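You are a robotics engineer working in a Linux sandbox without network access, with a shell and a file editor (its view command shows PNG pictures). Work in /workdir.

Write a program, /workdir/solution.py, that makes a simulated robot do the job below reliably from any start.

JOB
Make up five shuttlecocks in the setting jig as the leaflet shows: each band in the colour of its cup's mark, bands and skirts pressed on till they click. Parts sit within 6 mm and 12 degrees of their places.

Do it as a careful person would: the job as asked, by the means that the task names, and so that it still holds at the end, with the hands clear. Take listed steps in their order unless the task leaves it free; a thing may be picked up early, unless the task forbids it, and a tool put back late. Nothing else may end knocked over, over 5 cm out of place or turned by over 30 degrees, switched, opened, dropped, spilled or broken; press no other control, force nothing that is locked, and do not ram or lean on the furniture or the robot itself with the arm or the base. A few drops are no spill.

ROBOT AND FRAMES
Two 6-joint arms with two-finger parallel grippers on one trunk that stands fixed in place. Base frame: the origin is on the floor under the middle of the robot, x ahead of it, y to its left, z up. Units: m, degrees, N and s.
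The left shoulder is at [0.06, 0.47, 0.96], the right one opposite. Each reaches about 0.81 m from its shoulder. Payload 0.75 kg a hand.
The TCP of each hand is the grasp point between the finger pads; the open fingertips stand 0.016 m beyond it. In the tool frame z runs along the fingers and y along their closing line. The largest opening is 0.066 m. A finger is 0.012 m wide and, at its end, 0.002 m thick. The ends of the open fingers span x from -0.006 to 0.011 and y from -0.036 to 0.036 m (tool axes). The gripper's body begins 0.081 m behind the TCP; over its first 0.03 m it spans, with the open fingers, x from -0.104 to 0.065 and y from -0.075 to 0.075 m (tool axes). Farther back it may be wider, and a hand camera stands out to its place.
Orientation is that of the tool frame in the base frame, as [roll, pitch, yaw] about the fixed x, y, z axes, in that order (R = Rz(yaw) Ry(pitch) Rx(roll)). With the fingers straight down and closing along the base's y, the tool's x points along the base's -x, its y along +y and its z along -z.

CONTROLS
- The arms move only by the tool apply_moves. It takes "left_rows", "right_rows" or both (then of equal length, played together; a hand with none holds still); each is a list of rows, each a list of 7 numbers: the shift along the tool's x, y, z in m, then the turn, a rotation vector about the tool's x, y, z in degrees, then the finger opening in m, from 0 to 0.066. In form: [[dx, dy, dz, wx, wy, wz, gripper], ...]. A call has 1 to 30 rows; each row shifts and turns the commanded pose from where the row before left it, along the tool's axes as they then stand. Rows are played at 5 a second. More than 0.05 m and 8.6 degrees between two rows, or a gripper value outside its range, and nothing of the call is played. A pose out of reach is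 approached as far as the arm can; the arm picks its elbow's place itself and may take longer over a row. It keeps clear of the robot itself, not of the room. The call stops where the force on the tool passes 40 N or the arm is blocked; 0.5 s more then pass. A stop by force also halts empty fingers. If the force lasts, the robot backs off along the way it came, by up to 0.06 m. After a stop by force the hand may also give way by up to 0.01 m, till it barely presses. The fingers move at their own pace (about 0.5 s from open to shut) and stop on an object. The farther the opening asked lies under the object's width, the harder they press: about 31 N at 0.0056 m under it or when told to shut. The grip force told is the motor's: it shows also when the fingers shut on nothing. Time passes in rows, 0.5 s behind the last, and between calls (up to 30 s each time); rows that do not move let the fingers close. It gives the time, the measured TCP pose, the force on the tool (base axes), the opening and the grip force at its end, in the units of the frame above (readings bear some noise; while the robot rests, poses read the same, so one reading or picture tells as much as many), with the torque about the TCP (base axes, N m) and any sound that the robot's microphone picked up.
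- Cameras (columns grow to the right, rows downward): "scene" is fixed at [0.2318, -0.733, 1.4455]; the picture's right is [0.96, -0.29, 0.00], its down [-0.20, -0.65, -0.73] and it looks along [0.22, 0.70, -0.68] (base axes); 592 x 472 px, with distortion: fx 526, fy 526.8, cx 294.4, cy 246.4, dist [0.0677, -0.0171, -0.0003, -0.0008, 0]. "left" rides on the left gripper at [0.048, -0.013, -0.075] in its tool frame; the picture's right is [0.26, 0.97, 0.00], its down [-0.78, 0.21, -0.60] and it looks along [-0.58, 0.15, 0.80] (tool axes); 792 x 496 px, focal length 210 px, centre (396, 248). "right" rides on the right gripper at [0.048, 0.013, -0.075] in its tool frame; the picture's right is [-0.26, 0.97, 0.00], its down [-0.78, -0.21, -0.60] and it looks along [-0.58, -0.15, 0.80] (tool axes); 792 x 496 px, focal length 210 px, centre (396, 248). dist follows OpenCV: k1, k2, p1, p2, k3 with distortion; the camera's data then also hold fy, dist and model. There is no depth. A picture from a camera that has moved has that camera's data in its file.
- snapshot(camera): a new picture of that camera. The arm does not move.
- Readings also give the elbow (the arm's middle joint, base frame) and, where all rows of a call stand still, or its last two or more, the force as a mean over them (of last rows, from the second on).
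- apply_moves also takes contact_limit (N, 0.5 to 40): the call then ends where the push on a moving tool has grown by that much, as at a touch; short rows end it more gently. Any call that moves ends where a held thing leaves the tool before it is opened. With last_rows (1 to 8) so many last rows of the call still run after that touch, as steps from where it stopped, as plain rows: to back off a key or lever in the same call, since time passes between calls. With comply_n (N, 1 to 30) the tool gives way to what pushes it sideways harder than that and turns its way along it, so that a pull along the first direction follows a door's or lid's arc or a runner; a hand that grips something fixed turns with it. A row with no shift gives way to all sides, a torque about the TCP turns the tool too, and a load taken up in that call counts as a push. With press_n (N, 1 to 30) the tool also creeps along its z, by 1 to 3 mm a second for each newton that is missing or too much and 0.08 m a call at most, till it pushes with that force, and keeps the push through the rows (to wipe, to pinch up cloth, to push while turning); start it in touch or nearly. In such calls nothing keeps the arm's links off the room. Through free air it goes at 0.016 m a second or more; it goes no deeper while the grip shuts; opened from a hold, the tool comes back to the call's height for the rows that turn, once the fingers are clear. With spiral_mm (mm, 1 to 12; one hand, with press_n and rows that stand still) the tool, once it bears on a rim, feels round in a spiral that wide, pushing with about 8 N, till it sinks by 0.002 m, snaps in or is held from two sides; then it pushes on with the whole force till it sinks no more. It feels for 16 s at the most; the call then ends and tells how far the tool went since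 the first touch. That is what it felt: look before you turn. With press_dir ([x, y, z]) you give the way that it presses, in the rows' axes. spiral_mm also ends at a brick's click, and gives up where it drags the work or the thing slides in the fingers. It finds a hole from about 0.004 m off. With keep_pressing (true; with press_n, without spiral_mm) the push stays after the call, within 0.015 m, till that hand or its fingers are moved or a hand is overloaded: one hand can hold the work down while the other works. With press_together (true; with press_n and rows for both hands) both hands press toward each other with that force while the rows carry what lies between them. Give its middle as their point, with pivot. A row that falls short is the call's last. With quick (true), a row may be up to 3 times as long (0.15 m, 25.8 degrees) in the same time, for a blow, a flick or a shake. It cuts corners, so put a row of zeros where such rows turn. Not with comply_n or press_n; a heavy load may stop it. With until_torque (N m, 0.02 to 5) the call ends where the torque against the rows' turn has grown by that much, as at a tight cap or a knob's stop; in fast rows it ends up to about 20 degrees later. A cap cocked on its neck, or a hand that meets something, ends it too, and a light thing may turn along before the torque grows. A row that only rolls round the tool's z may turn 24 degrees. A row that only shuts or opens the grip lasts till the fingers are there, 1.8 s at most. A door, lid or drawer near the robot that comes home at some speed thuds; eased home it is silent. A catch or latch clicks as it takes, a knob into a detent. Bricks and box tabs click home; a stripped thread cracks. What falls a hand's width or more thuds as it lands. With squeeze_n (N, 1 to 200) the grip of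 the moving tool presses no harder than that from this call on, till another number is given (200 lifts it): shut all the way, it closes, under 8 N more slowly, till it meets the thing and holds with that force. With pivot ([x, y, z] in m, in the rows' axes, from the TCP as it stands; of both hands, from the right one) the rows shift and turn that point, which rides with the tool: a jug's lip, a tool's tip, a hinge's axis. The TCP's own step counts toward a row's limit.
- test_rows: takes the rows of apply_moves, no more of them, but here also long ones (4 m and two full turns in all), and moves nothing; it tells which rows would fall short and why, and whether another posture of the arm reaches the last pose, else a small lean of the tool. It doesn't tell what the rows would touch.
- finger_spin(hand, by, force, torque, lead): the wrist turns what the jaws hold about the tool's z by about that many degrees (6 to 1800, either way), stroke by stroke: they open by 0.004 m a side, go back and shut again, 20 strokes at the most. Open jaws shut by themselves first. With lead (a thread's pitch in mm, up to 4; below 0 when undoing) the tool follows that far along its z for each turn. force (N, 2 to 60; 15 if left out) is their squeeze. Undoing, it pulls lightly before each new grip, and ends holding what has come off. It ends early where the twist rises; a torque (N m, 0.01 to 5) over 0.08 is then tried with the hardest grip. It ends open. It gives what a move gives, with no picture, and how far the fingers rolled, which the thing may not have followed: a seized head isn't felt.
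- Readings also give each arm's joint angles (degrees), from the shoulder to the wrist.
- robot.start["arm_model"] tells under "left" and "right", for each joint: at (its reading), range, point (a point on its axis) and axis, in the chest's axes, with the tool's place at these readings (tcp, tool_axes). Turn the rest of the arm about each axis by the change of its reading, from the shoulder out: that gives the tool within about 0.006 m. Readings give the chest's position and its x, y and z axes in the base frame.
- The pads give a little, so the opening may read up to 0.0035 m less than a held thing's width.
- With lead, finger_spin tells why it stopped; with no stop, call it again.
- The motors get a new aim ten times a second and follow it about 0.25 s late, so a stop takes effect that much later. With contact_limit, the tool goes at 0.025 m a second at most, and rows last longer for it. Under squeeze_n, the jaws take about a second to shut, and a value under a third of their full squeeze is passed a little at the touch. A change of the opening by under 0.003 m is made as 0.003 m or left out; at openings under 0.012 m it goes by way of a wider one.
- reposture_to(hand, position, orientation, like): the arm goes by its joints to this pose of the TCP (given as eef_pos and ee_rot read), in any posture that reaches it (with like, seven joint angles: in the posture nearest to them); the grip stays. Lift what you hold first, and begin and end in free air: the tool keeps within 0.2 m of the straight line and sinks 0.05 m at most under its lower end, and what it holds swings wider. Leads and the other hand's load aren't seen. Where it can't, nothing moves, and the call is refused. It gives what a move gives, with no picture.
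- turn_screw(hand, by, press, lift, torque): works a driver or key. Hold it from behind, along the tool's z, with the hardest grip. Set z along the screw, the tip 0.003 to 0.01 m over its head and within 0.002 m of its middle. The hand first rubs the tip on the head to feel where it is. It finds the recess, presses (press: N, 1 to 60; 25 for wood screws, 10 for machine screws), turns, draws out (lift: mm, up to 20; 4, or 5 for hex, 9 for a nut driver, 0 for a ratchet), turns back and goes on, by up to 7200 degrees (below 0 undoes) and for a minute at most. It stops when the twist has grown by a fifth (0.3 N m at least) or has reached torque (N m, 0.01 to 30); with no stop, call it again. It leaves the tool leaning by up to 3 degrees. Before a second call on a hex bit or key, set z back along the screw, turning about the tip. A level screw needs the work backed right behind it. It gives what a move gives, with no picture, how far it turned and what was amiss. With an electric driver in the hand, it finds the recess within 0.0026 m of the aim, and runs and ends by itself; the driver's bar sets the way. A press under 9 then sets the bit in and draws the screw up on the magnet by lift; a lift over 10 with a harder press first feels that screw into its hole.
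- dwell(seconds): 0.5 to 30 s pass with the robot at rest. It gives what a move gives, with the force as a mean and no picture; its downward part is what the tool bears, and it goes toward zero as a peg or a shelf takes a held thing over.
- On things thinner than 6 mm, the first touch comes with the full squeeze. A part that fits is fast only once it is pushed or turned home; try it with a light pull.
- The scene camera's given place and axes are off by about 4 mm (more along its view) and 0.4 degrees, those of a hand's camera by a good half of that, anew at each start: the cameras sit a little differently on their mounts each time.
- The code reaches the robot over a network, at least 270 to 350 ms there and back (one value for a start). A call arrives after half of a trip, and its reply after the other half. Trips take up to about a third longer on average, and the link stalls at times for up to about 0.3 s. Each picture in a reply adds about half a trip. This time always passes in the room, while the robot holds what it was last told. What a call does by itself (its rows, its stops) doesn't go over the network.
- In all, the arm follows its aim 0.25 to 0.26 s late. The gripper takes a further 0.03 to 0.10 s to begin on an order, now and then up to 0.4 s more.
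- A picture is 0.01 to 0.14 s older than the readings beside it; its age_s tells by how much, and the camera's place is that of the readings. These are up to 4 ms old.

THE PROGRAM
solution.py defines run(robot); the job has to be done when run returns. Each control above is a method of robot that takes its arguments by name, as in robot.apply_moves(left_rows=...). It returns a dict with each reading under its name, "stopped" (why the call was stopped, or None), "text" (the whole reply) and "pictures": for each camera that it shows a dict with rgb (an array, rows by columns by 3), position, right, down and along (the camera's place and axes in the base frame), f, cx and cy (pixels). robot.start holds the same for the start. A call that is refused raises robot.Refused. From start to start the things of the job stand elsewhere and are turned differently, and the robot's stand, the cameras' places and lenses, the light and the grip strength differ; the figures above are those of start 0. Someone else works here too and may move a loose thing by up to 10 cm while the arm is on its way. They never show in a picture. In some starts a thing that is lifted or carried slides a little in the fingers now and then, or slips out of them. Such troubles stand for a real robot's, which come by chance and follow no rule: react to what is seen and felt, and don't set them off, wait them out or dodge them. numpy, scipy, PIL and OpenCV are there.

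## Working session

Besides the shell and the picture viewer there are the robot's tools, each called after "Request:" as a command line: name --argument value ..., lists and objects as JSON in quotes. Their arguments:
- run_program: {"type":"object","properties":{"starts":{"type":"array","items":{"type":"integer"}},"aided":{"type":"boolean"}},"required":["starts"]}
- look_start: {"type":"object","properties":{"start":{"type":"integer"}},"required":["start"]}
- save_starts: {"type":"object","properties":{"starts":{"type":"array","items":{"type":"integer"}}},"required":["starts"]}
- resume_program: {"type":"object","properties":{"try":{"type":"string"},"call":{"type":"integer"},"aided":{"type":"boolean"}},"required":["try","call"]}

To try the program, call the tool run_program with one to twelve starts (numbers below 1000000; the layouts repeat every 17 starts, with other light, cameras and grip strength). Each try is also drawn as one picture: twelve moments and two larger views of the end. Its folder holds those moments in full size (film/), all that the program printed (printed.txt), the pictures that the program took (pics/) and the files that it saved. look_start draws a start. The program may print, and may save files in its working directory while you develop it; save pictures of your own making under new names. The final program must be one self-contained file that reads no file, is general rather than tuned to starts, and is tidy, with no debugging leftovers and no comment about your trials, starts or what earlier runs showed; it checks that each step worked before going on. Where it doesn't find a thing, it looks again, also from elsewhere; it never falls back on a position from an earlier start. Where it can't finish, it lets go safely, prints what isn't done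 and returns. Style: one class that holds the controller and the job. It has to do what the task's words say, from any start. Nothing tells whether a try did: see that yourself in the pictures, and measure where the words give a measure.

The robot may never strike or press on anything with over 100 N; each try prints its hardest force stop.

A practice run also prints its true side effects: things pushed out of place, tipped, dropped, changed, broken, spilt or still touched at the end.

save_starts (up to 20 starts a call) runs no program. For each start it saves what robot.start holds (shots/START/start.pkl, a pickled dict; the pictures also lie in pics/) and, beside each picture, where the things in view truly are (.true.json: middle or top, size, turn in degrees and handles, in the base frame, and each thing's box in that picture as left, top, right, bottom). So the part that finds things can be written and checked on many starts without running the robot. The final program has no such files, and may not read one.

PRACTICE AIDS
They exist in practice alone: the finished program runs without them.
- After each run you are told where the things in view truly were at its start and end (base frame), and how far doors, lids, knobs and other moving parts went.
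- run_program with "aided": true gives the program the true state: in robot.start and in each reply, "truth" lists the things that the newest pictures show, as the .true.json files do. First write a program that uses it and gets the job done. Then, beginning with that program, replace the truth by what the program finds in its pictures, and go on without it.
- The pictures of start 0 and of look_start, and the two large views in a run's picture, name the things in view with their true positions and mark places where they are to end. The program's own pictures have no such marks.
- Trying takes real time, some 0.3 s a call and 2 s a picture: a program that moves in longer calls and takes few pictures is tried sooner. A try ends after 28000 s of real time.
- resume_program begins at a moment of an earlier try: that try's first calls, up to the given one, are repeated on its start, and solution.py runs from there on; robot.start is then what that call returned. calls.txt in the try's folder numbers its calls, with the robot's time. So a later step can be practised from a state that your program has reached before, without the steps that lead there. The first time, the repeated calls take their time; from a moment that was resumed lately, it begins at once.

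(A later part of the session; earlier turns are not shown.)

```bash
cd /workdir && cat src/h_work.py src/z_run.py
```

```text
    # ------------------------------------------------------------ picking up, putting down and pressing

    def undisturbed(self, arm):
        """Whether the loose cones round the hand still stand where they are believed to."""
        near = [cone for cone in self.loose('cone') if cone is not arm.load and apart(cone.pose, self.tool(arm)) < 170]
        matches = [self.recheck([arm.view], copy(cone)) for cone in near]
        return not any(match.shown > 30 and match.quality < FAINT for match in matches)

    def rise(self, arm, height):
        """Lifts the hand straight up, and makes sure of its command if a move has been cut short."""
        done = self.move(arm, lifted(self.tool(arm), height + 30 * arm.adrift), 4)
        if arm.adrift:
            self.reposture(arm, forward(arm.joints))
        return done

    def holds(self, arm):
        return arm.load is not None and arm.width > max(arm.opening + 2, .4 * arm.grasp.width)

    def pick(self, arm, part, grasp, tool):
        """Takes a part up; on the way down it checks twice that the part is still there."""
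        self.use(arm)
        arm.opening = grasp.opening
        tips = apply(tool, hand_shape(arm.opening))[:, 2].min()
        gate = max(body(part)[:, 2].max() - tips, 4) + 2
        aside = grasp.aside * (tool @ grasp.held)[:3, 0] * (tilt_of(part.pose) < 35 * DEG)
        for step, height in ((self.travel, max(88 - tips, gate + 16)), (self.move, gate + 3)):
            if not step(arm, pose(aside + height * UP) @ tool):
                return False
            before = part.pose
            match = self.recheck([self.look(arm)], part)
            tool = carried_along(tool, before, part.pose)
            if not (match.quality > FAINT and self.reaches(arm, tool) and self.undisturbed(arm)):
                return False
        arm.view = None
        if aside.any():
            ready = self.move(arm, pose(aside + 4 * UP) @ tool, 3) and self.descend(arm, pose(aside) @ tool, 2, 1)
        else:
            ready = self.descend(arm, tool, gate + 2, .7 if arm.opening == OPEN else 2)
        for _ in range(4):
            just_above = lifted(tool, 1.5 if aside.any() else 2.5)
            ready = ready and self.move(arm, just_above, 2) and self.descend(arm, tool, .2, .7)
            if self.tool(arm)[2, 3] > tool[2, 3] - 2.2 and apart(self.tool(arm), tool) < 2:
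                break
        if not (ready and self.shut(arm, part.kind) and -6 < arm.width - grasp.width < 3.5):
            return False
        part.pose = tool @ grasp.held @ pose(grasp.ride * max(grasp.width - arm.width, 0) * UP)
        arm.load, arm.held, arm.grasp = part, inverse(self.tool(arm)) @ part.pose, grasp
        arm.held[1, 3] -= apply(arm.held, grasp.height * UP)[1]
        return self.rise(arm, 10) and self.holds(arm)

    def check_load(self, arm):
        """Looks how the part sits in the fingers and tells how far it has risen.

        Its place along the pads shows well; the rest is taken over only if it has clearly slid.
        """
        view, part, before = self.look(arm), arm.load, arm.held
        shift, degrees = KINDS[part.kind].blur
        doubt = wobble(arm.grasp.height, arm.held[:3, :3].T, (1, .3, 2), (1.2, 2, 1))
        sight, outline = (view, inverse(arm.camera) @ arm.held), part_outline(part.kind, part.colour)
        *close, far = (fit([sight], scale * doubt, outline) for scale in (1, .3, 25))
        near = max(close, key=lambda match: match.hits)
        match = far if far.hits > 1.3 * near.hits and far.quality > LIKELY else near
        slid = length(match.step[:3]) > shift or length(match.step[3:5]) > degrees * DEG
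        if match.quality > FAINT:
            arm.held = arm.held @ (nudge(match.step) if slid else pose((match.step[0], 0, 0)))
        return (self.tool(arm) @ (arm.held - before))[2, 3]

    def press(self, arm, goal, gate, most, within=ASIDE):
        """Feeds the tool down to a pose, pushing harder wherever it sticks; tells how far above that pose it ends.

        It pushes only lightly where it sticks high up or hasn't landed within so many mm of the pose's upright line.
        """
        going = self.move(arm, lifted(goal, gate + 4), 3) and self.descend(arm, goal, gate, .6)
        push, above = 0, self.tool(arm)[2, 3] - goal[2, 3]
        while going and push <= (most if above < gate / 2 else LIGHT) and above > -gate / 2 and not self.clicked:
            going = self.push_step(arm, lifted(goal, above - 1.4), push)
            if not going or apart(self.tool(arm), goal) > (within if LIGHT <= push < HARD else ASIDE):
                break
            sunk = above - (self.tool(arm)[2, 3] - goal[2, 3])
            above -= sunk
            if sunk < .6:
                push += min(push + 1, 3)
            elif sunk > 2.2 and push <= LIGHT:
                push = 0
        if going and most > LIGHT:
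            self.push_step(arm, self.tool(arm))
        return above

    def put(self, arm, place, cup=None):
        """Sets the held part down at a pose and tells whether it stays there; a band is pressed on at once."""
        part, entry, self.clicked = arm.load, KINDS[arm.load.kind].entry, False
        snug = part.kind != 'cone' and any(apart(place, seat) < 2 for seat in self.seats(part.kind))
        planned, firmly = place @ inverse(arm.held), part.kind == 'band' and cup is not None
        if not (self.travel(arm, lifted(planned, entry + 14)) and self.holds(arm)):
            return False
        for attempt, offset in enumerate(NUDGES):
            self.check_load(arm)
            goal = place @ pose((*offset, 0)) @ inverse(arm.held)
            if tilt_of(inverse(planned) @ goal) > 18 * DEG or not self.reaches(arm, goal):
                return False
            above = self.press(arm, goal, entry + 1, FIRM['band'] if firmly else LIGHT)
            if part.kind == 'skirt':
                above += self.check_load(arm)
            if self.clicked or above < (2.1 + .3 * attempt if snug else 8) or not self.holds(arm):
                break
            self.rise(arm, max(entry + 8 - above, 4))
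        else:
            return False
        certain = firmly and (self.clicked or self.holds(arm))
        self.release(arm)
        part.pose = place
        if self.clicked and place[2, 3] > KINDS['cork'].height:
            part.cup = int(length(CUPS - place[:2, 3]).argmin())
        return certain or self.recheck([self.look(arm)], part).quality > LIKELY

    def release(self, arm):
        """Opens the fingers and lifts them off whatever is between them."""
        if arm.opening < max(arm.width - 2, 8):
            self.grip(arm, arm.width + 12)
        tall, arm.load = arm.load and arm.load.kind == 'skirt', None
        self.rise(arm, 34 if tall else 20)

    def let_go(self, arm):
        """Sets whatever a hand still holds down on a free place, and lifts the open hand clear."""
        if self.holds(arm):
            kind, heights, grasp = arm.load.kind, self.heights(arm.load), copy(arm.grasp)
            maps, grasp.held = with_margins(heights), arm.held
            ways = [self.prices([grasp], place, maps) + (tilt_of(place),) for place in self.free_places(kind, True)]
            ways = [(price[arm.side, 0] + 3 * tilt, tools[arm.side, 0] @ grasp.held) for price, tools, tilt in ways]
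            for price, place in sorted(ways, key=lambda way: way[0])[:3]:
                if np.isfinite(price) and self.holds(arm) and self.rise(arm, 10):
                    self.put(arm, place)
        if self.holds(arm):
            clearance = gap(heights, apply(self.tool(arm) @ arm.held, KINDS[kind].shape))
            self.press(arm, lifted(self.tool(arm), -clearance), 8, 1)
        if arm.load:
            arm.view = None
        self.release(arm)

    def press_home(self, part, cup):
        """Presses a band or skirt that sits on its cork; tells whether it has clicked."""
        maps = with_margins(self.heights(part, *(other for other in self.parts if other.cup == cup)))
        price, tools = self.prices(PRESSES[part.kind], in_jig(part.kind, cup), maps, RESERVE)
        side, way = np.unravel_index((price + [[.5 * arm.parked] for arm in self.arms]).argmin(), price.shape)
        arm, tool, gate, self.clicked = self.arms[side], tools[side, way], 16 if part.kind == 'skirt' else 7, False
        if np.isinf(price[side, way]):
            return False
        self.use(arm)
        arm.opening = PRESSES[part.kind][way].opening
        if self.travel(arm, lifted(tool, gate + 16)) and arm.width < arm.opening + 4:
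            self.look(arm)
            for within in LANDINGS[part.kind]:
                if not (self.clicked or arm.adrift):
                    self.press(arm, tool, gate, FIRM[part.kind], within)
            self.grip(arm, PRESSES[part.kind][way].width + 9)
        self.rise(arm, gate + 20)
        arm.view = None
        if not self.clicked:
            self.failures.append(tool)
        return self.clicked

    # ------------------------------------------------------------ the job

    def carry_out(self, leg):
        """Does one leg and tells whether it worked; if not, what is still held goes back or to a free place."""
        arm, part = leg.arm, leg.part
        picked = self.pick(arm, part, leg.grasp, leg.tool)
        if picked and leg.cup is None:
            self.refused = None
        if picked and self.put(arm, leg.place, leg.cup):
            return True
        if arm.load is None or self.holds(arm):
            self.failures.append(leg.place @ inverse(leg.grasp.held) if picked else leg.tool)
        self.let_go(arm)
        return False

    def advance(self, kind, cup):
        """Does the next thing that a step of the leaflet calls for; tells whether it worked, or None if there is none.

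        A band that doesn't click is taken up and put on anew; one that has tumbled is then also turned over.
        """
        for arm in self.arms:
            arm.view = None
        parts = [part for part in self.loose() if (part.kind, part.colour) == self.wanted(kind, cup)]
        part = next((part for part in parts if sits(part, in_jig(kind, cup))), None)
        if part:
            if kind not in PRESSES or self.press_home(part, cup):
                part.pose, part.cup = in_jig(kind, cup), cup
                return True
            self.effort[kind, cup] += 6
            if kind != 'band':
                return False
            if self.refused == cup and part.colour in self.tumbled:
                part.pose = upended(kind, in_jig(kind, cup))
            self.refused = cup
        leg = parts and self.next_leg(parts, cup)
        if leg and leg.part is part:
            leg.tool = lifted(leg.tool, CLICK)
        return self.carry_out(leg) if leg else None

    def unfinished(self):
        done = [(part.kind, part.cup) for part in self.parts]
        return [step for step in STEPS if step not in done]

    def work(self):
        """Always works at the leaflet's first open step; after a setback the table is looked over anew."""
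        self.survey(self.find_bearings())
        while self.unfinished():
            kind, cup = step = self.unfinished()[0]
            if self.effort[step] > PATIENCE:
                raise RuntimeError(f'no {kind} could be fitted in cup {cup + 1}')
            worked = self.advance(kind, cup)
            self.effort[step] += 15 if worked is None else 1 if worked else 3
            if worked and not self.unfinished():
                worked = self.inspect([self.look_at(spot, 170) for spot in CUPS[::-2]])
            if not worked:
                self.survey([arm.view for arm in self.arms if arm.view])

    def finish(self):
        """Empties the hands, takes them clear of the work and tells what is left to do."""
        for arm in self.arms:
            try:
                if arm.load:
                    self.let_go(arm)
                if not arm.parked:
                    self.park(arm)
            except (RuntimeError, self.robot.Refused) as error:
                print(f'The {arm.name} arm could not be parked: {error}')
        left = [f'the {kind} of cup {cup + 1}' for kind, cup in self.unfinished()]
        left += ['a band or skirt that was heard to pop off again'] * self.popped
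        print(f'Not done: {", ".join(left)}.' if left else 'All five shuttlecocks are made up.')


def run(robot):
    job = ShuttleJob(robot)
    try:
        job.work()
    except (RuntimeError, robot.Refused) as error:
        print(f'Giving up: {error}')
    finally:
        job.finish()
```

```bash
cd /workdir && cat src/e_core.py
```

```text
# ---------------------------------------------------------------- the controller and the job

# What lies between an arm's readings and its true pose: joint offsets, sag, slack, and nudges of its base and tool.
OFFSETS, SAG, SLACK, BASE, TOOL = (slice(first, first + 6) for first in range(0, 30, 6))
ARM_DOUBT = spread(np.array([1.5, 1, 1, 3.5, 2.5, 2, 0, .4, .5, .3, .4, 0, .05, .08, .08, .2, .25, .1]) * DEG,
                   [12, 12, 6, .4 * DEG, .4 * DEG, DEG, 1, 1, 1, .2 * DEG, .2 * DEG, 0])
# How far a joint's command has to lead it, by: nothing, the weight on it, the way it moves, that way times the weight.
LEAD = np.array([(0, 0, .15, 0), (0, -.82, .33, .36), (0, -.75, .48, 0),
                 (0, -.3, .13, 0), (0, -.1, .22, 0), (0, 0, .17, 0)]) * DEG
LEAD_SIGMA = np.array([(.03, 0, .05, 0), (.2, .2, .15, .15), (.2, .25, .15, .15),
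                       (.08, .2, .06, 0), (.08, .15, .08, .05), (.05, 0, .08, 0)]) * DEG
# A joint that has less than this to go counts as standing still.
STILL = np.array([.03, .03, .04, .1, .07, .3]) * DEG
# The joints' torque, in N mm, for each radian by which the command leads them.
STIFFNESS = np.array([40, 265, 220, 120, 120, 50]) * 1000.
# Pushes in newtons: the most for setting a part down, the least that counts as hard, and the most for a click.
LIGHT, HARD, FIRM = 3, 9, {'band': 27, 'skirt': 33}
# How far a pressing tool may be drawn aside, and how close the bare fingertips have to land in one try after the other.
ASIDE = 3.5
LANDINGS = {'band': (1, 1, 1.1, 1.3), 'skirt': (ASIDE,)}
# Squeezes in newtons: the one with which the fingers meet a part, and the one that sets them no limit.
GENTLE, UNLIMITED = 6, 200
# How far under a part's width the fingers are sent for a full squeeze, and how far a band sinks as it clicks.
BITE, CLICK = 7, 1.5
# How much of its outline has to be found for a part to count as seen: anywhere, where it was put, or where it was.
SURE, LIKELY, FAINT = .4, .3, .2
# Where a part is tried, one after the other, until it goes in: along the finger pads and across them.
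NUDGES = [(-.3, 0), (-.3, 0), (-1.7, 0), (1.1, 0), (-.3, 1.4), (-.3, -1.4)]
# The effort after which a step is given up: a move counts 1, a setback 3, a vain press 6 and finding no way 15.
PATIENCE = 70
# The spots that a survey looks at, and the hand's height for each.
SURVEY = [(20, 380, 200), (170, 370, 200), (150, 170, 240), (0, 185, 130), (0, 75, 130),
          (0, -105, 120), (0, -230, 120), (170, -70, 240), (230, -330, 240), (20, -380, 200)]


def lead_terms(joints, way):
    weight = weight_on(joints)
    return np.stack([np.ones_like(weight), weight, way, way * abs(weight)], -1)


def new_arm(side, name):
    """All that is known about an arm. After a move that is cut short, both are adrift until commanded anew."""
    return SimpleNamespace(
        name=name, side=side, joints=None, width=OPEN, command=None, opening=OPEN, trim=np.zeros(3),
        errors=np.zeros(30), doubt=ARM_DOUBT, lead=LEAD.copy(), lead_doubt=np.array([*map(spread, LEAD_SIGMA)]),
        camera=HAND_CAMERA[name], table=None, view=None, load=None, grasp=None, held=None, parked=False, adrift=False)


class ShuttleJob:
    """Guides the arms by the hands' cameras, keeps track of the parts and works through the leaflet."""

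    def __init__(self, robot):
        self.robot = robot
        self.arms = [new_arm(side, name) for side, name in enumerate(SHOULDER)]
        self.station = pose((0, 0, TABLE_HEIGHT))
        self.ground = station_heights()
        self.leaflet = None
        self.marks = []
        self.parts = []
        self.failures = []
        self.effort = Counter()
        self.tumbled = set()
        self.refused = None
        self.clicked = self.popped = False
        self.note(robot.start)
        for arm in self.arms:
            arm.command = forward(arm.joints)

    # ------------------------------------------------------------ where the hands truly are

    def note(self, reply):
        """Takes over the readings of a reply; what is known of an arm's slack fades as it moves."""
        self.clicked |= bool(re.search(r'heard:.*(snap|click)', reply['text']))
        self.popped |= bool(re.search(r'heard:.*pop', reply['text']))
        for arm in self.arms:
            axes = Rotation.from_euler('xyz', reply[arm.name + '_ee_rot'], degrees=True).as_matrix()
            joints = backward(pose(np.array(reply[arm.name + '_eef_pos']) * 1000 - SHOULDER[arm.name], axes))
            if arm.joints is not None:
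                kept = np.ones(30)
                kept[SLACK] = np.exp(-length(joints - arm.joints) / (60 * DEG))
                arm.errors = arm.errors * kept
                arm.doubt = arm.doubt * np.outer(kept, kept) + ARM_DOUBT * (1 - kept ** 2)
            arm.joints, arm.width = joints, reply[arm.name + '_width'] * 1000
        return reply

    def base(self, arm, errors):
        return inverse(self.station) @ pose(SHOULDER[arm.name]) @ nudge(errors[BASE])

    def tool(self, arm, joints=None, errors=None):
        """The tool's true pose in the station, by default for the present readings."""
        joints, errors = arm.joints if joints is None else joints, arm.errors if errors is None else errors
        links = joints + errors[OFFSETS] + errors[SLACK] + errors[SAG] * weight_on(joints)
        return self.base(arm, errors) @ forward(links) @ nudge(errors[TOOL])

    def joints_for(self, arm, tool):
        """The readings at which the tool truly has a pose."""
        errors = arm.errors
        links = backward(inverse(self.base(arm, errors)) @ tool @ inverse(nudge(errors[TOOL])))
        joints = links - errors[OFFSETS] - errors[SLACK]
        return joints - errors[SAG] * weight_on(joints)

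    def reaches(self, arm, tool):
        joints = self.joints_for(arm, tool)
        return (np.clip(joints, *STOPS) == joints).all()

    def snapshot(self, arm):
        """A view from a hand's camera, with the fingers marked as covering it."""
        view = develop(self.robot.snapshot(camera=arm.name)['pictures'][arm.name], arm.table)
        arm.table, view.pose = view.table, self.tool(arm) @ arm.camera
        return covered(view, [apply(self.tool(arm), hull) for hull in hand_hulls(arm.width)])

    def scene(self):
        picture = self.robot.snapshot(camera='scene')['pictures']['scene']
        view = develop(picture)
        axes = np.transpose([picture[axis] for axis in ('right', 'down', 'along')])
        view.pose = inverse(self.station) @ pose(np.array(picture['position']) * 1000, axes)
        return view

    def look(self, arm):
        """Takes a picture and learns from the station's edges in it where the hand truly is."""
        view, tool = self.snapshot(arm), self.tool(arm)
        effect = np.array([between(np.eye(4), inverse(self.tool(arm, errors=arm.errors + 1e-4 * change)) @ tool)
                           for change in np.eye(30)]).T / 1e-4
        doubt = effect @ arm.doubt @ effect.T + spread([.15] * 3, [.07 * DEG] * 3)
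        if arm.load:
            arm.load.pose = tool @ arm.held
        bare = covered(view, [body(part)[::5] for part in self.parts])
        match = fit([(bare, inverse(arm.camera))], doubt, station_outline(tool))
        view.placed = match.hits >= 40 and match.quality > .2
        if view.placed:
            gain = arm.doubt @ effect.T @ inverse(doubt)
            arm.doubt = arm.doubt - gain @ (doubt - match.doubt) @ gain.T
            arm.errors = arm.errors + gain @ match.step
            view.pose = self.tool(arm) @ arm.camera
        arm.view = view
        return view

    def calibrate_camera(self, arm):
        """Finds how the camera sits on the hand from the open fingers in its picture."""
        view = develop(self.robot.snapshot(camera=arm.name)['pictures'][arm.name])
        frame = inverse(HAND_CAMERA[arm.name])
        match = fit([(view, frame)], spread([2.5] * 3, [.2 * DEG] * 3), finger_outline(arm.width))
        if match.quality > .5:
            arm.camera = inverse(frame @ nudge(match.step))
        return match.quality > .5

    # ------------------------------------------------------------ moving

    def reposture(self, arm, command):
        """Goes to a commanded pose through free air; afterwards the arm's command is known for certain."""
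        position = (command[:3, 3] + SHOULDER[arm.name]) / 1000
        angles = Rotation.from_matrix(command[:3, :3]).as_euler('xyz', degrees=True)
        with suppress(self.robot.Refused):
            self.note(self.robot.reposture_to(hand=arm.name, position=position.tolist(), orientation=angles.tolist()))
            arm.command, arm.adrift = command, False

    def play(self, arm, commands, **options):
        """Sends commanded poses as rows; tells whether all of them were played."""
        rows = []
        for command in commands:
            step = between(np.eye(4), inverse(arm.command) @ command)
            for pieces in range(int(max(length(step[:3]) / 48, length(step[3:]) / (8.4 * DEG))) + 1, 0, -1):
                step = between(np.eye(4), inverse(arm.command) @ command) / pieces
                shift, degrees = step[:3].round(1), (step[3:] / DEG).round(2)
                rows.append([*(shift / 1000).tolist(), *degrees.tolist(), arm.opening / 1000])
                arm.command = arm.command @ nudge(np.r_[shift, degrees * DEG])
        for first in range(0, len(rows), 30):
            reply = self.note(self.robot.apply_moves(**{arm.name + '_rows': rows[first:first + 30]}, **options))
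            if reply['stopped'] or 'approached as far' in reply['text']:
                for each in self.arms:
                    each.command, each.adrift = forward(each.joints), True
                return False
        return True

    def aim_for(self, arm, joints, way):
        """The commanded joints that bring the true ones to a place as they move this way."""
        return np.clip(joints + (lead_terms(joints, way) * arm.lead).sum(-1), *STOPS)

    def learn_lead(self, arm, way, moved):
        """Refines the friction and droop of the joints that have just moved through free air."""
        terms, lead = lead_terms(arm.joints, way), backward(arm.command) - arm.joints
        for joint in np.flatnonzero(moved):
            doubt = arm.lead_doubt[joint] + spread(LEAD_SIGMA[joint] * .06)
            scatter = terms[joint] @ doubt @ terms[joint] + (.12 * DEG) ** 2
            surprise = np.clip(lead[joint] - terms[joint] @ arm.lead[joint], -2 * scatter ** .5, 2 * scatter ** .5)
            gain = doubt @ terms[joint] / scatter
            arm.lead[joint] += gain * surprise
            arm.lead_doubt[joint] = doubt - np.outer(gain, gain) * scatter

    def ramp(self, arm, aim, stride):
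        """Commands that lead evenly from the present one to these commanded joints."""
        count = int(length(between(arm.command, forward(aim))[:3]) / stride) + 1
        return list(forward(np.linspace(backward(arm.command), aim, count + 1)[1:]))

    def line(self, arm, start, goal):
        """The joints along a straight line between two true poses."""
        steps = np.linspace(0, 1, 12)[:, None] * between(start, goal)
        tools = pose(start[:3, 3] + steps[:, :3], Rotation.from_rotvec(steps[:, 3:]).as_matrix() @ start[:3, :3])
        return np.clip(self.joints_for(arm, tools), *STOPS)

    def follow(self, arm, legs, pace):
        """Moves through free air along lines of joints, slowly near their ends and by pace mm a row between."""
        path, ways, arm.trim = [], [], np.zeros(3)
        for leg in legs:
            shifts, turns = length(np.diff(forward(leg)[:, :3, 3], axis=0)), abs(np.diff(leg, axis=0)).max(1)
            walked, stops = np.r_[0, np.cumsum(np.maximum(shifts, 220 * turns) + 1e-6)], [0]
            first, last = 1 if leg is legs[0] else 6, .5 if leg is legs[-1] else 5
            while stops[-1] < walked[-1]:
                stops.append(stops[-1] + min(pace, first + stops[-1], last + (walked[-1] - stops[-1]) / 2))
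            path += list(np.transpose([np.interp(stops[1:], walked, joint) for joint in leg.T]))
            change = leg[-1] - leg[0]
            ways += [np.sign(change) * (abs(change) > STILL)] * (len(stops) - 1)
        commands = list(forward(self.aim_for(arm, np.array(path), np.array(ways))))
        wind_up = self.ramp(arm, self.aim_for(arm, arm.joints, ways[0] * (0, .7, .6, 0, .3, 0)), 2.5)
        done = self.play(arm, wind_up + commands + commands[-1:])
        if done and not arm.adrift:
            self.learn_lead(arm, ways[-1], abs(change) > .5 * DEG)
        return done

    def move(self, arm, goal, pace=4.):
        return self.follow(arm, [self.line(arm, self.tool(arm), goal)], pace)

    def travel(self, arm, goal):
        """Rises as far as it takes to clear all things, swings across by the joints and comes straight down."""
        start, heights = self.tool(arm), widened(self.heights(arm.load), 14)
        shape = hand_shape(max(arm.width, arm.opening))
        if arm.load:
            shape = np.r_[shape, apply(arm.held, KINDS[arm.load.kind].shape[::3])]
        for level in range(0, 450, 8):
            high = [lifted(end, max(level - end[2, 3], 0)) for end in (start, goal)]
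            across = np.linspace(*np.clip(self.joints_for(arm, np.array(high)), *STOPS), 40)
            if gap(heights, apply(self.tool(arm, across), shape)).min() > 12:
                break
        rise = [self.line(arm, start, high[0])] if level > start[2, 3] else []
        fall = [self.line(arm, high[1], goal)] if level > goal[2, 3] else []
        return self.follow(arm, rise + [across] + fall, 30)

    def push_step(self, arm, goal, push=0.):
        """A small step toward a true pose, with so many newtons downward on top of it.

        In a hard push shoulder and elbow both lean downward: set against each other, they would read as a great force.
        """
        start, joints = self.tool(arm), self.joints_for(arm, pose(arm.trim * (push < HARD)) @ goal)
        way = np.sign(joints - arm.joints) * (abs(joints - arm.joints) > 2 * STILL)
        if push >= HARD:
            way[1:3] = 1, .5
        lever = (forward(joints + 1e-4 * np.eye(6)) - forward(joints))[:, 2, 3] / 1e-4
        commands = self.ramp(arm, self.aim_for(arm, joints - push * lever / STIFFNESS, way), 1.5)
        done = self.play(arm, commands + 2 * commands[-1:])
        if apart(start, self.tool(arm)) < .3:
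            arm.trim = np.clip(arm.trim + between(self.tool(arm), goal)[:3] * (.6, .6, 0), -1.2, 1.2)
        return done

    def descend(self, arm, goal, gate, within):
        """Comes down to gate mm above a pose in small steps, each of which also works off the sideways error."""
        for _ in range(7):
            tool = self.tool(arm)
            above = tool[2, 3] - goal[2, 3]
            if above < gate + 1.2 and apart(tool, goal) < within:
                break
            if not self.push_step(arm, lifted(goal, np.clip(above - .3, gate - .7, max(gate, above - 2.5)))):
                return False
        return True

    def grip(self, arm, opening, **options):
        arm.opening = min(opening, OPEN)
        return self.play(arm, [arm.command] * 2, **options)

    def shut(self, arm, kind):
        """Shuts the fingers on a part.

        They would strike hard on a cork or a band that can't give way. So they meet these gently, and are then sent no
        farther than it takes to squeeze, which keeps them from snapping shut if the part slips out.
        """
        if kind not in ('cork', 'band'):
            return self.grip(arm, 0)
        met = self.grip(arm, 0, squeeze_n=GENTLE)
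        return self.grip(arm, max(arm.width - BITE, 0), squeeze_n=UNLIMITED) and met

    def lookout(self, arm, bearing, reach, height, tilt):
        """A pose from the shoulder, facing inward by a bearing, in which the hand's camera overlooks the table."""
        heading = about_z(-np.sign(SHOULDER[arm.name][1]) * bearing)
        place = heading @ (reach, 0, TABLE_HEIGHT + height - SHOULDER[arm.name][2])
        return pose(place, heading @ about_y(np.pi - tilt))

    def park(self, arm):
        """Takes an arm out of the other one's way, high and clear of the work."""
        command = self.lookout(arm, 12 * DEG, 330, 230, 10 * DEG)
        if not any(self.travel(arm, self.tool(arm, backward(command))) for _ in range(2)):
            raise RuntimeError(f'the {arm.name} arm is blocked')
        self.reposture(arm, command)
        arm.parked = True

    def use(self, arm):
        """Leaves the table to one arm."""
        for other in self.arms:
            if other is not arm and not other.parked:
                self.park(other)
        if arm.parked and arm.adrift:
            self.reposture(arm, arm.command)
        arm.parked = False
```

```bash
cd /workdir && cat src/f_find.py src/g_route.py
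```

```text
    # ------------------------------------------------------------ finding the station and the parts

    def find_station(self):
        """Slides a plan of the station over what all three cameras see of the table."""
        self.station = pose((0, 0, TABLE_HEIGHT))
        cell, layers = 4, np.array([layer(name) for name in ('table', 'tray', 'pale')])
        ground = np.moveaxis(np.mgrid[-100:1000:cell, -700:800:cell, 5:6], 0, -1)[:, :, 0]
        seen = 0
        for view, blur in [(self.scene(), 1)] + [(self.snapshot(arm), 4) for arm in self.arms]:
            from_above = share(view, pixels_of(view, ground)[:, :, None], layers)
            seen = seen + cv2.GaussianBlur(np.float32(from_above), (0, 0), blur)
        corner, best = np.array([-200, -360]), -np.inf
        for yaw in np.arange(-20, 21) * DEG:
            plan = np.zeros((150, 220, 3), np.float32)
            for margin in (16, 0):
                for centre, half, _, _, colour, _ in PLATES:
                    outline = centre + np.array([(1, 1), (1, -1), (-1, -1), (-1, 1)]) * np.add(half, margin)
                    value = (1, -1, -1) if margin else (-1, 1, 0) if colour == 'tray' else (-1, 0, 1)
                    fill_hull(plan, ((outline @ about_z(yaw)[:2, :2].T - corner) / cell)[:, ::-1], value)
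            _, score, _, (column, row) = cv2.minMaxLoc(cv2.matchTemplate(seen, plan, cv2.TM_CCORR))
            if score > best:
                best, found = score, pose((*(ground[row, column, :2] - corner), TABLE_HEIGHT), about_z(yaw))
        self.station = found

    def find_bearings(self):
        """Finds the cameras on the hands, the station on the table, and the hands over the station."""
        for bearing, reach, height in ((48, 350, 210), (38, 380, 260), (58, 360, 290)):
            for arm in self.arms:
                self.reposture(arm, self.lookout(arm, bearing * DEG, reach, height, 25 * DEG))
                arm.errors, arm.doubt = 0 * arm.errors, ARM_DOUBT
            if all([self.calibrate_camera(arm) for arm in self.arms]):
                self.find_station()
                views = [self.look(arm) for arm in self.arms]
                if all(view.placed for view in views):
                    return views
        raise RuntimeError('the jig and its trays were not found')

    def overview(self):
        """The scene camera's view with both arms out of the way, in a list that is empty if it shows too little."""
        for arm in self.arms:
            if not arm.parked:
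                self.park(arm)
        view = self.scene()
        match = fit([(view, np.eye(4))], spread(4, 4, 7, [.5 * DEG] * 3), station_outline(view.pose))
        view.pose = view.pose @ inverse(nudge(match.step))
        light, table, tray = view.layers[[layer('thread'), layer('table'), layer('tray')]] / 255
        dark = np.uint8((light < .35) & (table + tray < .3))
        arms = cv2.morphologyEx(dark, cv2.MORPH_OPEN, np.ones((27, 27), np.uint8))
        view.clear = view.clear & ~arms
        return [view] if match.hits >= 40 and match.quality > .2 else []

    def nearer_arm(self, spot):
        """The arm that is nearer to a spot on the table, and the way from its shoulder to that spot."""
        ways = [(arm, apply(self.station, (*spot, 0)) - SHOULDER[arm.name]) for arm in self.arms]
        return min(ways, key=lambda way: length(way[1]))

    def cleared(self, tools):
        """Lifts poses of the open hand till it is well clear of all things."""
        return lifted(tools, np.maximum(25 - gap(widened(self.heights(), 20), apply(tools, hand_shape(OPEN))), 0))

    def look_from(self, arm, tool):
        self.use(arm)
        arm.opening = OPEN
        self.travel(arm, tool)
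        return self.look(arm)

    def look_at(self, spot, height):
        """A view of a spot on the table from the nearer hand, which stands that high."""
        arm, (x, y, _) = self.nearer_arm(spot)
        tilt = np.clip((np.hypot(x, y) - 380) / 14, 0, 25) * DEG
        reach = np.clip(np.hypot(x, y) + 65 - (height + 60) * np.tan(tilt + 18 * DEG), 300, 570)
        command = self.lookout(arm, -np.sign(SHOULDER[arm.name][1]) * np.arctan2(y, x), reach, height, tilt)
        return self.look_from(arm, self.cleared(self.tool(arm, backward(command))))

    def study(self, spot):
        """Close views of a spot from three sides, as far as the nearer hand can get there."""
        arm, (x, y, _) = self.nearer_arm(spot)
        lean, spin, back = lattice((-15, 0, 15, 30, 45), np.arange(-120, 121, 20), (0, 60, 120)).T
        tools = (pose((*spot, 15), about_z(np.arctan2(y, x)) @ about_y(-lean * DEG) @ about_z(spin * DEG))
                 @ pose(np.c_[-40 - back / 2, 0 * back, 90 + back], about_y(np.pi)))
        tools = self.cleared(lifted(tools, np.maximum(105 - tools[:, 2, 3], 0)))
        price = strain(self.joints_for(arm, tools)) + (lean / 25) ** 2 + back / 20
        chosen = {(price + ((spin - side) / 25) ** 2).argmin(): side for side in (-100, 0, 100)}
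        return [self.look_from(arm, tools[number]) for number in chosen if np.isfinite(price[number])]

    def find_surroundings(self, views):
        """Adds the leaflet to the height map, and whatever covers the table to both sides of the station."""
        guesses = lattice(np.arange(170, 480, 10), np.arange(-260, 300, 14), np.arange(-36, 37, 4) * DEG)
        places = pose(guesses * (1, 1, 0), about_z(guesses[:, 2]))
        rim = walk(np.array([(74, -210, 128), LEAFLET[0], LEAFLET[1], (74, 210, 128)]), 30)
        inner, outer = rim * (1, .95, 1) + (5, 0, 9), rim * (1, 1.05, 1) - (10, 0, 0) * (rim[:, 2:] == 0)
        score = sum(((1 - share(view, pixels_of(view, apply(places, inner)), layer('table')))
                     * share(view, pixels_of(view, apply(places, inner)), layer('pale'))
                     * share(view, pixels_of(view, apply(places, outer)), layer('table'))).sum(1) for view in views)
        self.leaflet = places[score.argmax()]
        x, y, _ = np.moveaxis(apply(inverse(self.leaflet), GROUND), -1, 0)
        tent = np.clip(1.74 * (x + 8), 0, 262) * (abs(y) < 222) * (x < 220)
        bare = np.max([share(view, pixels_of(view, GROUND), layer('table')) for view in views], 0) > .3
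        beside = (widened(np.uint8(bare), 8) == 0) & (abs(GROUND[..., 1]) > HALF_WIDTH) & (GROUND[..., 0] > -60)
        clutter = beside * np.where(GROUND[..., 0] > 320, 262, 80)
        self.ground = np.float32(np.max([station_heights(), tent, clutter], 0))

    def read_marks(self, views):
        """Finds the colour of each cup's mark."""
        spots = np.array([lattice((x - 33, x - 25, x + 25, x + 33), y + np.arange(-18, 19, 3), 7) for x, y in CUPS])
        votes = [sum(share(view, pixels_of(view, spots), layer(colour)).sum(1) for view in views) for colour in COLOURS]
        self.marks = [COLOURS[index] for index in np.argmax(votes, 0)]

    def lookalikes(self, colour):
        """The corners of whatever else has a band's colour: some of the jig's marks, and the leaflet."""
        marks = [lattice(*zip(np.subtract(centre, half), np.add(centre, half)), top)
                 for (centre, half, top, *_), mark in zip(MARKS, np.repeat(self.marks, 2)) if mark == colour]
        return marks and marks + [apply(self.leaflet, LEAFLET)]

    def facing(self, views, kind, colour, spot):
        """The sharpest views of a part at a spot; what stands before it or looks like it is covered."""
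        around = spot + lattice((-12, 0, 12), (-12, 0, 12), 0)
        worth = [visible(view, pixels_of(view, around)).sum() * view.focal[0] / length(view.pose[:3, 3] - spot)
                 for view in views]
        views = [views[number] for number in np.argsort(worth)[::-1][:5] if worth[number]]
        parts = [part for part in self.parts if length(middle(part)[:2] - spot[:2]) > 8]
        for number, view in enumerate(views):
            eye = view.pose[:3, 3]
            hiding = [body(part)[::5] for part in parts if (part.kind, part.colour) == (kind, colour)
                      or length(middle(part) - eye) < length(spot - eye) - 12]
            views[number] = covered(view, hiding + self.lookalikes(colour))
            views[number].plain = covered(view, [JIG, FLOOR, apply(self.leaflet, LEAFLET)]).clear
        return views

    def refine(self, views, part, shift, degrees):
        """Corrects a loose part's pose, which is about this far off, by laying its outline onto the views."""
        doubt = wobble(KINDS[part.kind].bulk, part.pose[:3, :3].T, (shift, shift, shift / 2), [degrees] * 3)
        sunk = part.kind == 'cone' and any(sits(part, in_jig('cone', cup)) for cup in range(len(CUPS)))
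        outline = part_outline(part.kind, part.colour, 45 if sunk else -9)
        match = fit([(view, inverse(view.pose) @ part.pose) for view in views], doubt, outline)
        if match.quality > LIKELY:
            part.pose = settled(self.ground, self.seats(part.kind), part.kind, part.pose @ nudge(match.step))
        return match

    def recheck(self, views, part):
        """Corrects the pose of a part that is believed to be known."""
        return self.refine(self.facing(views, part.kind, part.colour, middle(part)), part, 2, 3)

    def examine(self, views, kind, colour, spot):
        """The part that suits the views best among those that stand or lie near a spot.

        Its merit ranks the poses that it may have; its sureness tells whether it is there at all.
        """
        model, heights, guesses = KINDS[kind], self.heights(), []
        views = self.facing(views, kind, colour, np.r_[spot, heights[under(spot)] + model.height / 2])
        seats = [seat for seat in self.seats(kind) if length(seat[:2, 3] - spot) < 10]
        spots = spot + lattice(*[np.arange(-4, 5) * model.size / 8] * 2)
        for degrees in (0, *model.lying):
            for heading in range(0, 360, 30 if degrees % 180 else 360):
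                axes = about_z(heading * DEG) @ about_y(degrees * DEG)
                low, high = (resting(below, kind, spots, axes) for below in (self.ground, heights))
                places = np.r_[low, high[high[:, 2, 3] > low[:, 2, 3] + 1]]
                scores = likeness(views, part_outline(kind, colour), places) + .7 * filling(views, kind, colour, places)
                guesses.append((scores.max() + .05 * (degrees % 180 == 0), places[scores.argmax()]))
        parts = []
        for place in seats + [place for _, place in sorted(guesses, key=lambda guess: -guess[0])[:8]]:
            part = SimpleNamespace(kind=kind, colour=colour, pose=place, cup=None)
            match = self.refine(views, part, *((2, 3) if len(parts) < len(seats) else (model.size / 8, 13)))
            filled = 0 if kind == 'band' else filling(views, kind, colour, part.pose[None])[0]
            seated = any(sits(part, seat) for seat in seats)
            part.sureness = (match.quality * (middle(part)[0] > NEAR_EDGE) + min(filled, .15)
                             + (.05 if seated else -.05) + .13 * (kind == 'skirt'))
            part.merit = match.quality * match.hits * (1 + filled) * (2.6 if kind == 'band' else 1.4) ** seated
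            parts.append(part)
        return max(parts, key=lambda part: part.merit)

    def sites(self, views, kind, colour):
        """The spots at which a part's colour shows from all sides without a known thing being there."""
        points, votes, seen = GROUND + np.multiply.outer(self.ground + min(KINDS[kind].bulk, 25), UP), 0, .5
        known = [body(part)[::5] for part in self.parts if part.kind != 'cork' or kind != 'band']
        known += self.lookalikes(colour) + [apply(self.leaflet, LEAFLET)] + [JIG, FLOOR] * (kind in ('cork', 'skirt'))
        for view in views:
            view = covered(view, known)
            pixels, weight = pixels_of(view, points), view.focal[0] / length(points - view.pose[:3, 3])
            for name in KINDS[kind].fills:
                votes = votes + weight * share(view, pixels, layer(name or colour))
            seen = seen + weight * visible(view, pixels)
        x, y, _ = np.moveaxis(GROUND, -1, 0)
        within = (self.ground < 30) & (x > NEAR_EDGE) & (x < FAR_END) & ((abs(y) < HALF_WIDTH) | (kind == 'cone'))
        votes = np.float32(votes / seen * within)
        votes = cv2.GaussianBlur(votes, (0, 0), max(KINDS[kind].size / 4, 9) / CELL)
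        peaks = (votes == widened(votes, 12)) & (votes > .3 * votes.max())
        return list(GROUND[peaks][np.argsort(-votes[peaks])[:12], :2])

    def missing(self):
        """The kind and colour of each part that the job needs and that isn't known to be anywhere."""
        needed = Counter(self.wanted(kind, cup) for kind, cup in STEPS)
        return needed - Counter((part.kind, part.colour) for part in self.parts)

    def wanted(self, kind, cup):
        return kind, self.marks[cup] if kind == 'band' else None

    def take_stock(self, views, former):
        """Finds these parts anew, and any that are missing.

        It looks on the seats and where they were, then where their colour shows, and last all over the pale jig.
        """
        self.parts = self.others(*former)
        for stage in ('known', 'colour', 'colour', 'jig'):
            for kind, colour in reversed(self.missing()):
                if stage == 'known':
                    spots = [seat[:2, 3] for seat in self.seats(kind)]
                    spots += [middle(part)[:2] for part in former if (part.kind, part.colour) == (kind, colour)]
                elif stage == 'colour':
                    spots = self.sites(views, kind, colour)
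                else:
                    spots = lattice(*(np.linspace(low + 8, high - 8, int((high - low) / KINDS[kind].size) + 1)
                                      for low, high in zip(JIG[0, :2], JIG[-1, :2])))
                found = [self.examine(views, kind, colour, spot) for spot in np.unique(np.round(spots), axis=0)
                         if self.vacant(kind, spot)]
                for part in sorted(found, key=lambda part: -part.sureness):
                    if part.sureness > SURE and self.vacant(kind, middle(part)) and self.missing()[kind, colour]:
                        self.parts.append(part)

    def vacant(self, kind, spot):
        """Whether no part of a kind is known to be at a point, or over a spot on the table."""
        return all(length(middle(part)[:len(spot)] - spot) > KINDS[kind].size / 2
                   for part in self.parts if part.kind == kind)

    def inspect(self, views):
        """Whether the last part of each cup is still in place; a cork or cone that isn't counts as loose again."""
        tops = [part for part in self.parts if part.cup is not None and part.kind != 'band'
                and not any(other.cup == part.cup and other.pose[2, 3] > part.pose[2, 3] for other in self.parts)]
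        for part in tops:
            seen = copy(part)
            match = self.recheck(views, seen)
            if part.kind == 'skirt' and match.shown > 200 and match.quality < FAINT / 2:
                raise RuntimeError(f'the shuttlecock of cup {part.cup + 1} has left it')
            if part.kind != 'skirt' and match.shown > 20 and (match.quality < FAINT or not sits(seen, part.pose)):
                part.pose, part.cup = seen.pose, None
        return all(part.cup is not None for part in tops)

    def survey(self, views):
        """Looks over the whole table, then closely at each stray part and wherever a missing one may be."""
        first, views = self.leaflet is None, views + self.overview()
        if first:
            self.find_surroundings(views)
        views += [self.look_at(spot, height) for *spot, height in SURVEY]
        if first:
            self.find_surroundings(views)
            self.read_marks(views)
        self.inspect(views)
        self.take_stock(views, self.loose())
        studied = []
        for attempt in range(3):
            odd = [part for part in self.loose() if (tilt_of(part.pose) > 0 if part.kind == 'cone' else strays(part))]
            spots, count = [middle(part)[:2] for part in odd], len(studied)
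            for wanted in self.missing():
                spots += self.sites(views, *wanted)[:2] + [np.mean(pair, 0) for pair in zip(CUPS, CUPS[1:]) if attempt]
            for spot in sorted(spots, key=lambda spot: spot[1]):
                if all(length(spot - other) > 25 for other in studied):
                    studied.append(spot)
                    views += self.study(spot)
            if len(studied) > count:
                self.take_stock(views, odd)
        self.tumbled |= {part.colour for part in self.loose('band')
                         if not any(sits(part, seat) for seat in self.seats('band'))}

    # ------------------------------------------------------------ choosing the part, the arm and the grasp

    def loose(self, kind=None):
        return [part for part in self.parts if part.cup is None and kind in (None, part.kind)]

    def others(self, *parts):
        return [other for other in self.parts if not any(other is part for part in parts)]

    def heights(self, *without):
        """The height map of the station and all parts but the given ones."""
        return heaped(self.ground, map(body, self.others(*without)))

    def seats(self, kind):
        """The places made for a kind of part: on its tray, and in the cups that are ready for it."""
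        return seats_for(kind) + [in_jig(kind, cup) for cup in range(len(CUPS)) if self.next_for(cup) == kind]

    def prices(self, grasps, place, maps, reserve=0.):
        """What it costs each arm to hold a part at a pose with each grasp, and the tool's best pose for that."""
        tools = place @ SPINS @ inverse([grasp.held for grasp in grasps])[:, None]
        price = np.array([strain(self.joints_for(arm, tools) + (0, reserve, 0, 0, 0, 0))
                          + .1 * strain(self.joints_for(arm, lifted(tools, 70)) + (0, 0, 12 * DEG, 0, 0, 0))
                          for arm in self.arms])
        slant = abs(tools[..., 2, 1])
        price += np.where((slant < .75) & (tools[..., 2, 2] < -.3), (slant / .2) ** 2, np.inf)
        for failure in self.failures:
            price += 3 * (abs((tools - failure) * (1, 1, 1, .01)).max((-2, -1)) < .2)
        for number, grasp in enumerate(grasps):
            possible = np.isfinite(price[:, number]).any(0)
            points = apply(tools[number, possible], grasp.hand)
            below, wary = under(points), np.clip((6 - grasp.hand[:, 2]) / 30, 0, 1)
            for (margin, overlap, penalty), heights in zip(MARGINS, maps):
                tight = (points[..., 2] - margin * wary - heights[below]).min(1) < -overlap
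                price[:, number, possible] += np.where(tight, penalty, 0)
            price[:, number] += grasp.price
        return price.min(2), tools[np.arange(len(grasps)), price.argmin(2)]

    def free_places(self, kind, lying):
        """Where a part may be put down for a while: upright, and on request also on its side."""
        spots = SPARE_SPOTS[widened(self.heights(), 28)[under(SPARE_SPOTS)] == 0]
        standing = list(pose(np.c_[spots, np.zeros(len(spots))]))
        places = {'cork': seats_for(kind), 'skirt': self.seats(kind)}.get(kind, standing)
        for heading, tilt in lattice(np.arange(0, 360, 45), KINDS[kind].laid) * DEG if lying else []:
            places += [place for place in resting(0 * self.ground, kind, spots[::3], about_z(heading) @ about_y(tilt))
                       if gap(self.ground, apply(place, KINDS[kind].shape)) > -1]
        others = [body(part) for part in self.others(*(arm.load for arm in self.arms))
                  if part.cup is None or self.next_for(part.cup) != kind]
        others = widened(heaped(0 * self.ground - 9, others), 6)
        return [place for place in places if gap(others, apply(place, KINDS[kind].shape)) > 0]

    def first_leg(self, part, cup, places, relays):
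        """The first leg of a part's cheapest way. Its stops are the cup and free places, whose prices are in relays."""
        kind, grasps = part.kind, GRASPS[part.kind]
        below = [other for other in self.parts if cup is not None and other.cup == cup]
        pick_price, pick_tools = self.prices(grasps, part.pose, with_margins(self.heights(part)))
        home = self.prices(grasps, in_jig(kind, cup or 0), with_margins(self.heights(part, *below)),
                           RESERVE * (kind == 'band'))
        price, tools = map(np.array, zip(home, *relays))
        in_cups = [True] + [place[2, 3] == KINDS[kind].fitted for place in places]
        price[in_cups] += [STEEP_PRICE * grasp.steep for grasp in grasps]
        if cup is None:
            ahead = np.array([np.inf] + [nuisance(part, place) for place in places])
        else:
            ahead = np.array([0] + [np.inf] * len(places))
        for _ in range(4):
            holding = (price + ahead[:, None, None]).min(0)
            ahead = np.minimum(ahead, (price + holding).min((1, 2)) + RELAY_PRICE)
        total = pick_price + price + ahead[:, None, None] - part.pose[1, 3] / 400
        stop, side, hold = np.unravel_index(total.argmin(), total.shape)
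        return SimpleNamespace(part=part, arm=self.arms[side], grasp=grasps[hold], tool=pick_tools[side, hold],
                               place=tools[stop, side, hold] @ grasps[hold].held, cup=None if stop else cup,
                               price=total.min())

    def route(self, parts, cup=None):
        """The first leg of the cheapest way to bring one of the parts into a cup or, with no cup, out of the way.

        The way may lead over free places, at which the part changes hands or is taken with another grasp.
        """
        kind = parts[0].kind
        heights = self.heights(*parts) if len(parts) == 1 else self.heights()
        maps = with_margins(heaped(heights, FULL_JIG if cup is None else []))
        for effort, enough in enumerate((RELAY_PRICE, 5 * RELAY_PRICE, np.inf)):
            places = self.free_places(kind, lying=effort > 1) if effort else []
            relays = [self.prices(GRASPS[kind], place, maps) for place in places]
            best = min((self.first_leg(part, cup, places, relays) for part in parts), key=lambda leg: leg.price)
            if best.price < enough:
                return best
        return None

    def open_route(self, parts, cup):
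        """The first leg of a route or, if there is none, of moving aside a loose part that bars it."""
        leg = self.route(parts, cup)
        spots = np.array([middle(part)[:2] for part in parts] + ([] if cup is None else [CUPS[cup]]))
        for other in sorted(self.loose(), key=lambda other: length(spots - middle(other)[:2]).min())[:len(parts) + 3]:
            aside = not leg and self.route([other])
            if aside:
                other.pose, before = aside.place, other.pose
                leg = self.route(parts, cup) and aside
                other.pose = before
        return leg

    def next_for(self, cup):
        """The kind of part that a cup needs next, if any."""
        return [*KINDS, None][sum(part.cup == cup for part in self.parts)]

    def next_leg(self, parts, cup):
        """What to move next to get one of the parts into a cup: first of all whatever is or will be in the way."""
        kind, full = parts[0].kind, with_margins(heaped(self.ground, FULL_JIG))
        room = apply(in_jig(kind, cup), KINDS[kind].shape)
        for part in filter(strays, self.loose()):
            intrudes = gap(widened(heaped(0 * self.ground, [body(part)]), 4), room) < 0
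            shut_in = (kind == 'skirt' and not any(sits(part, seat) for seat in self.seats(part.kind))
                       and self.prices(GRASPS[part.kind], part.pose, full)[0].min() > 5)
            leg = (intrudes or shut_in) and self.open_route([part], cup if any(part is one for one in parts) else None)
            if leg:
                return leg
        return self.open_route(parts, cup)
```

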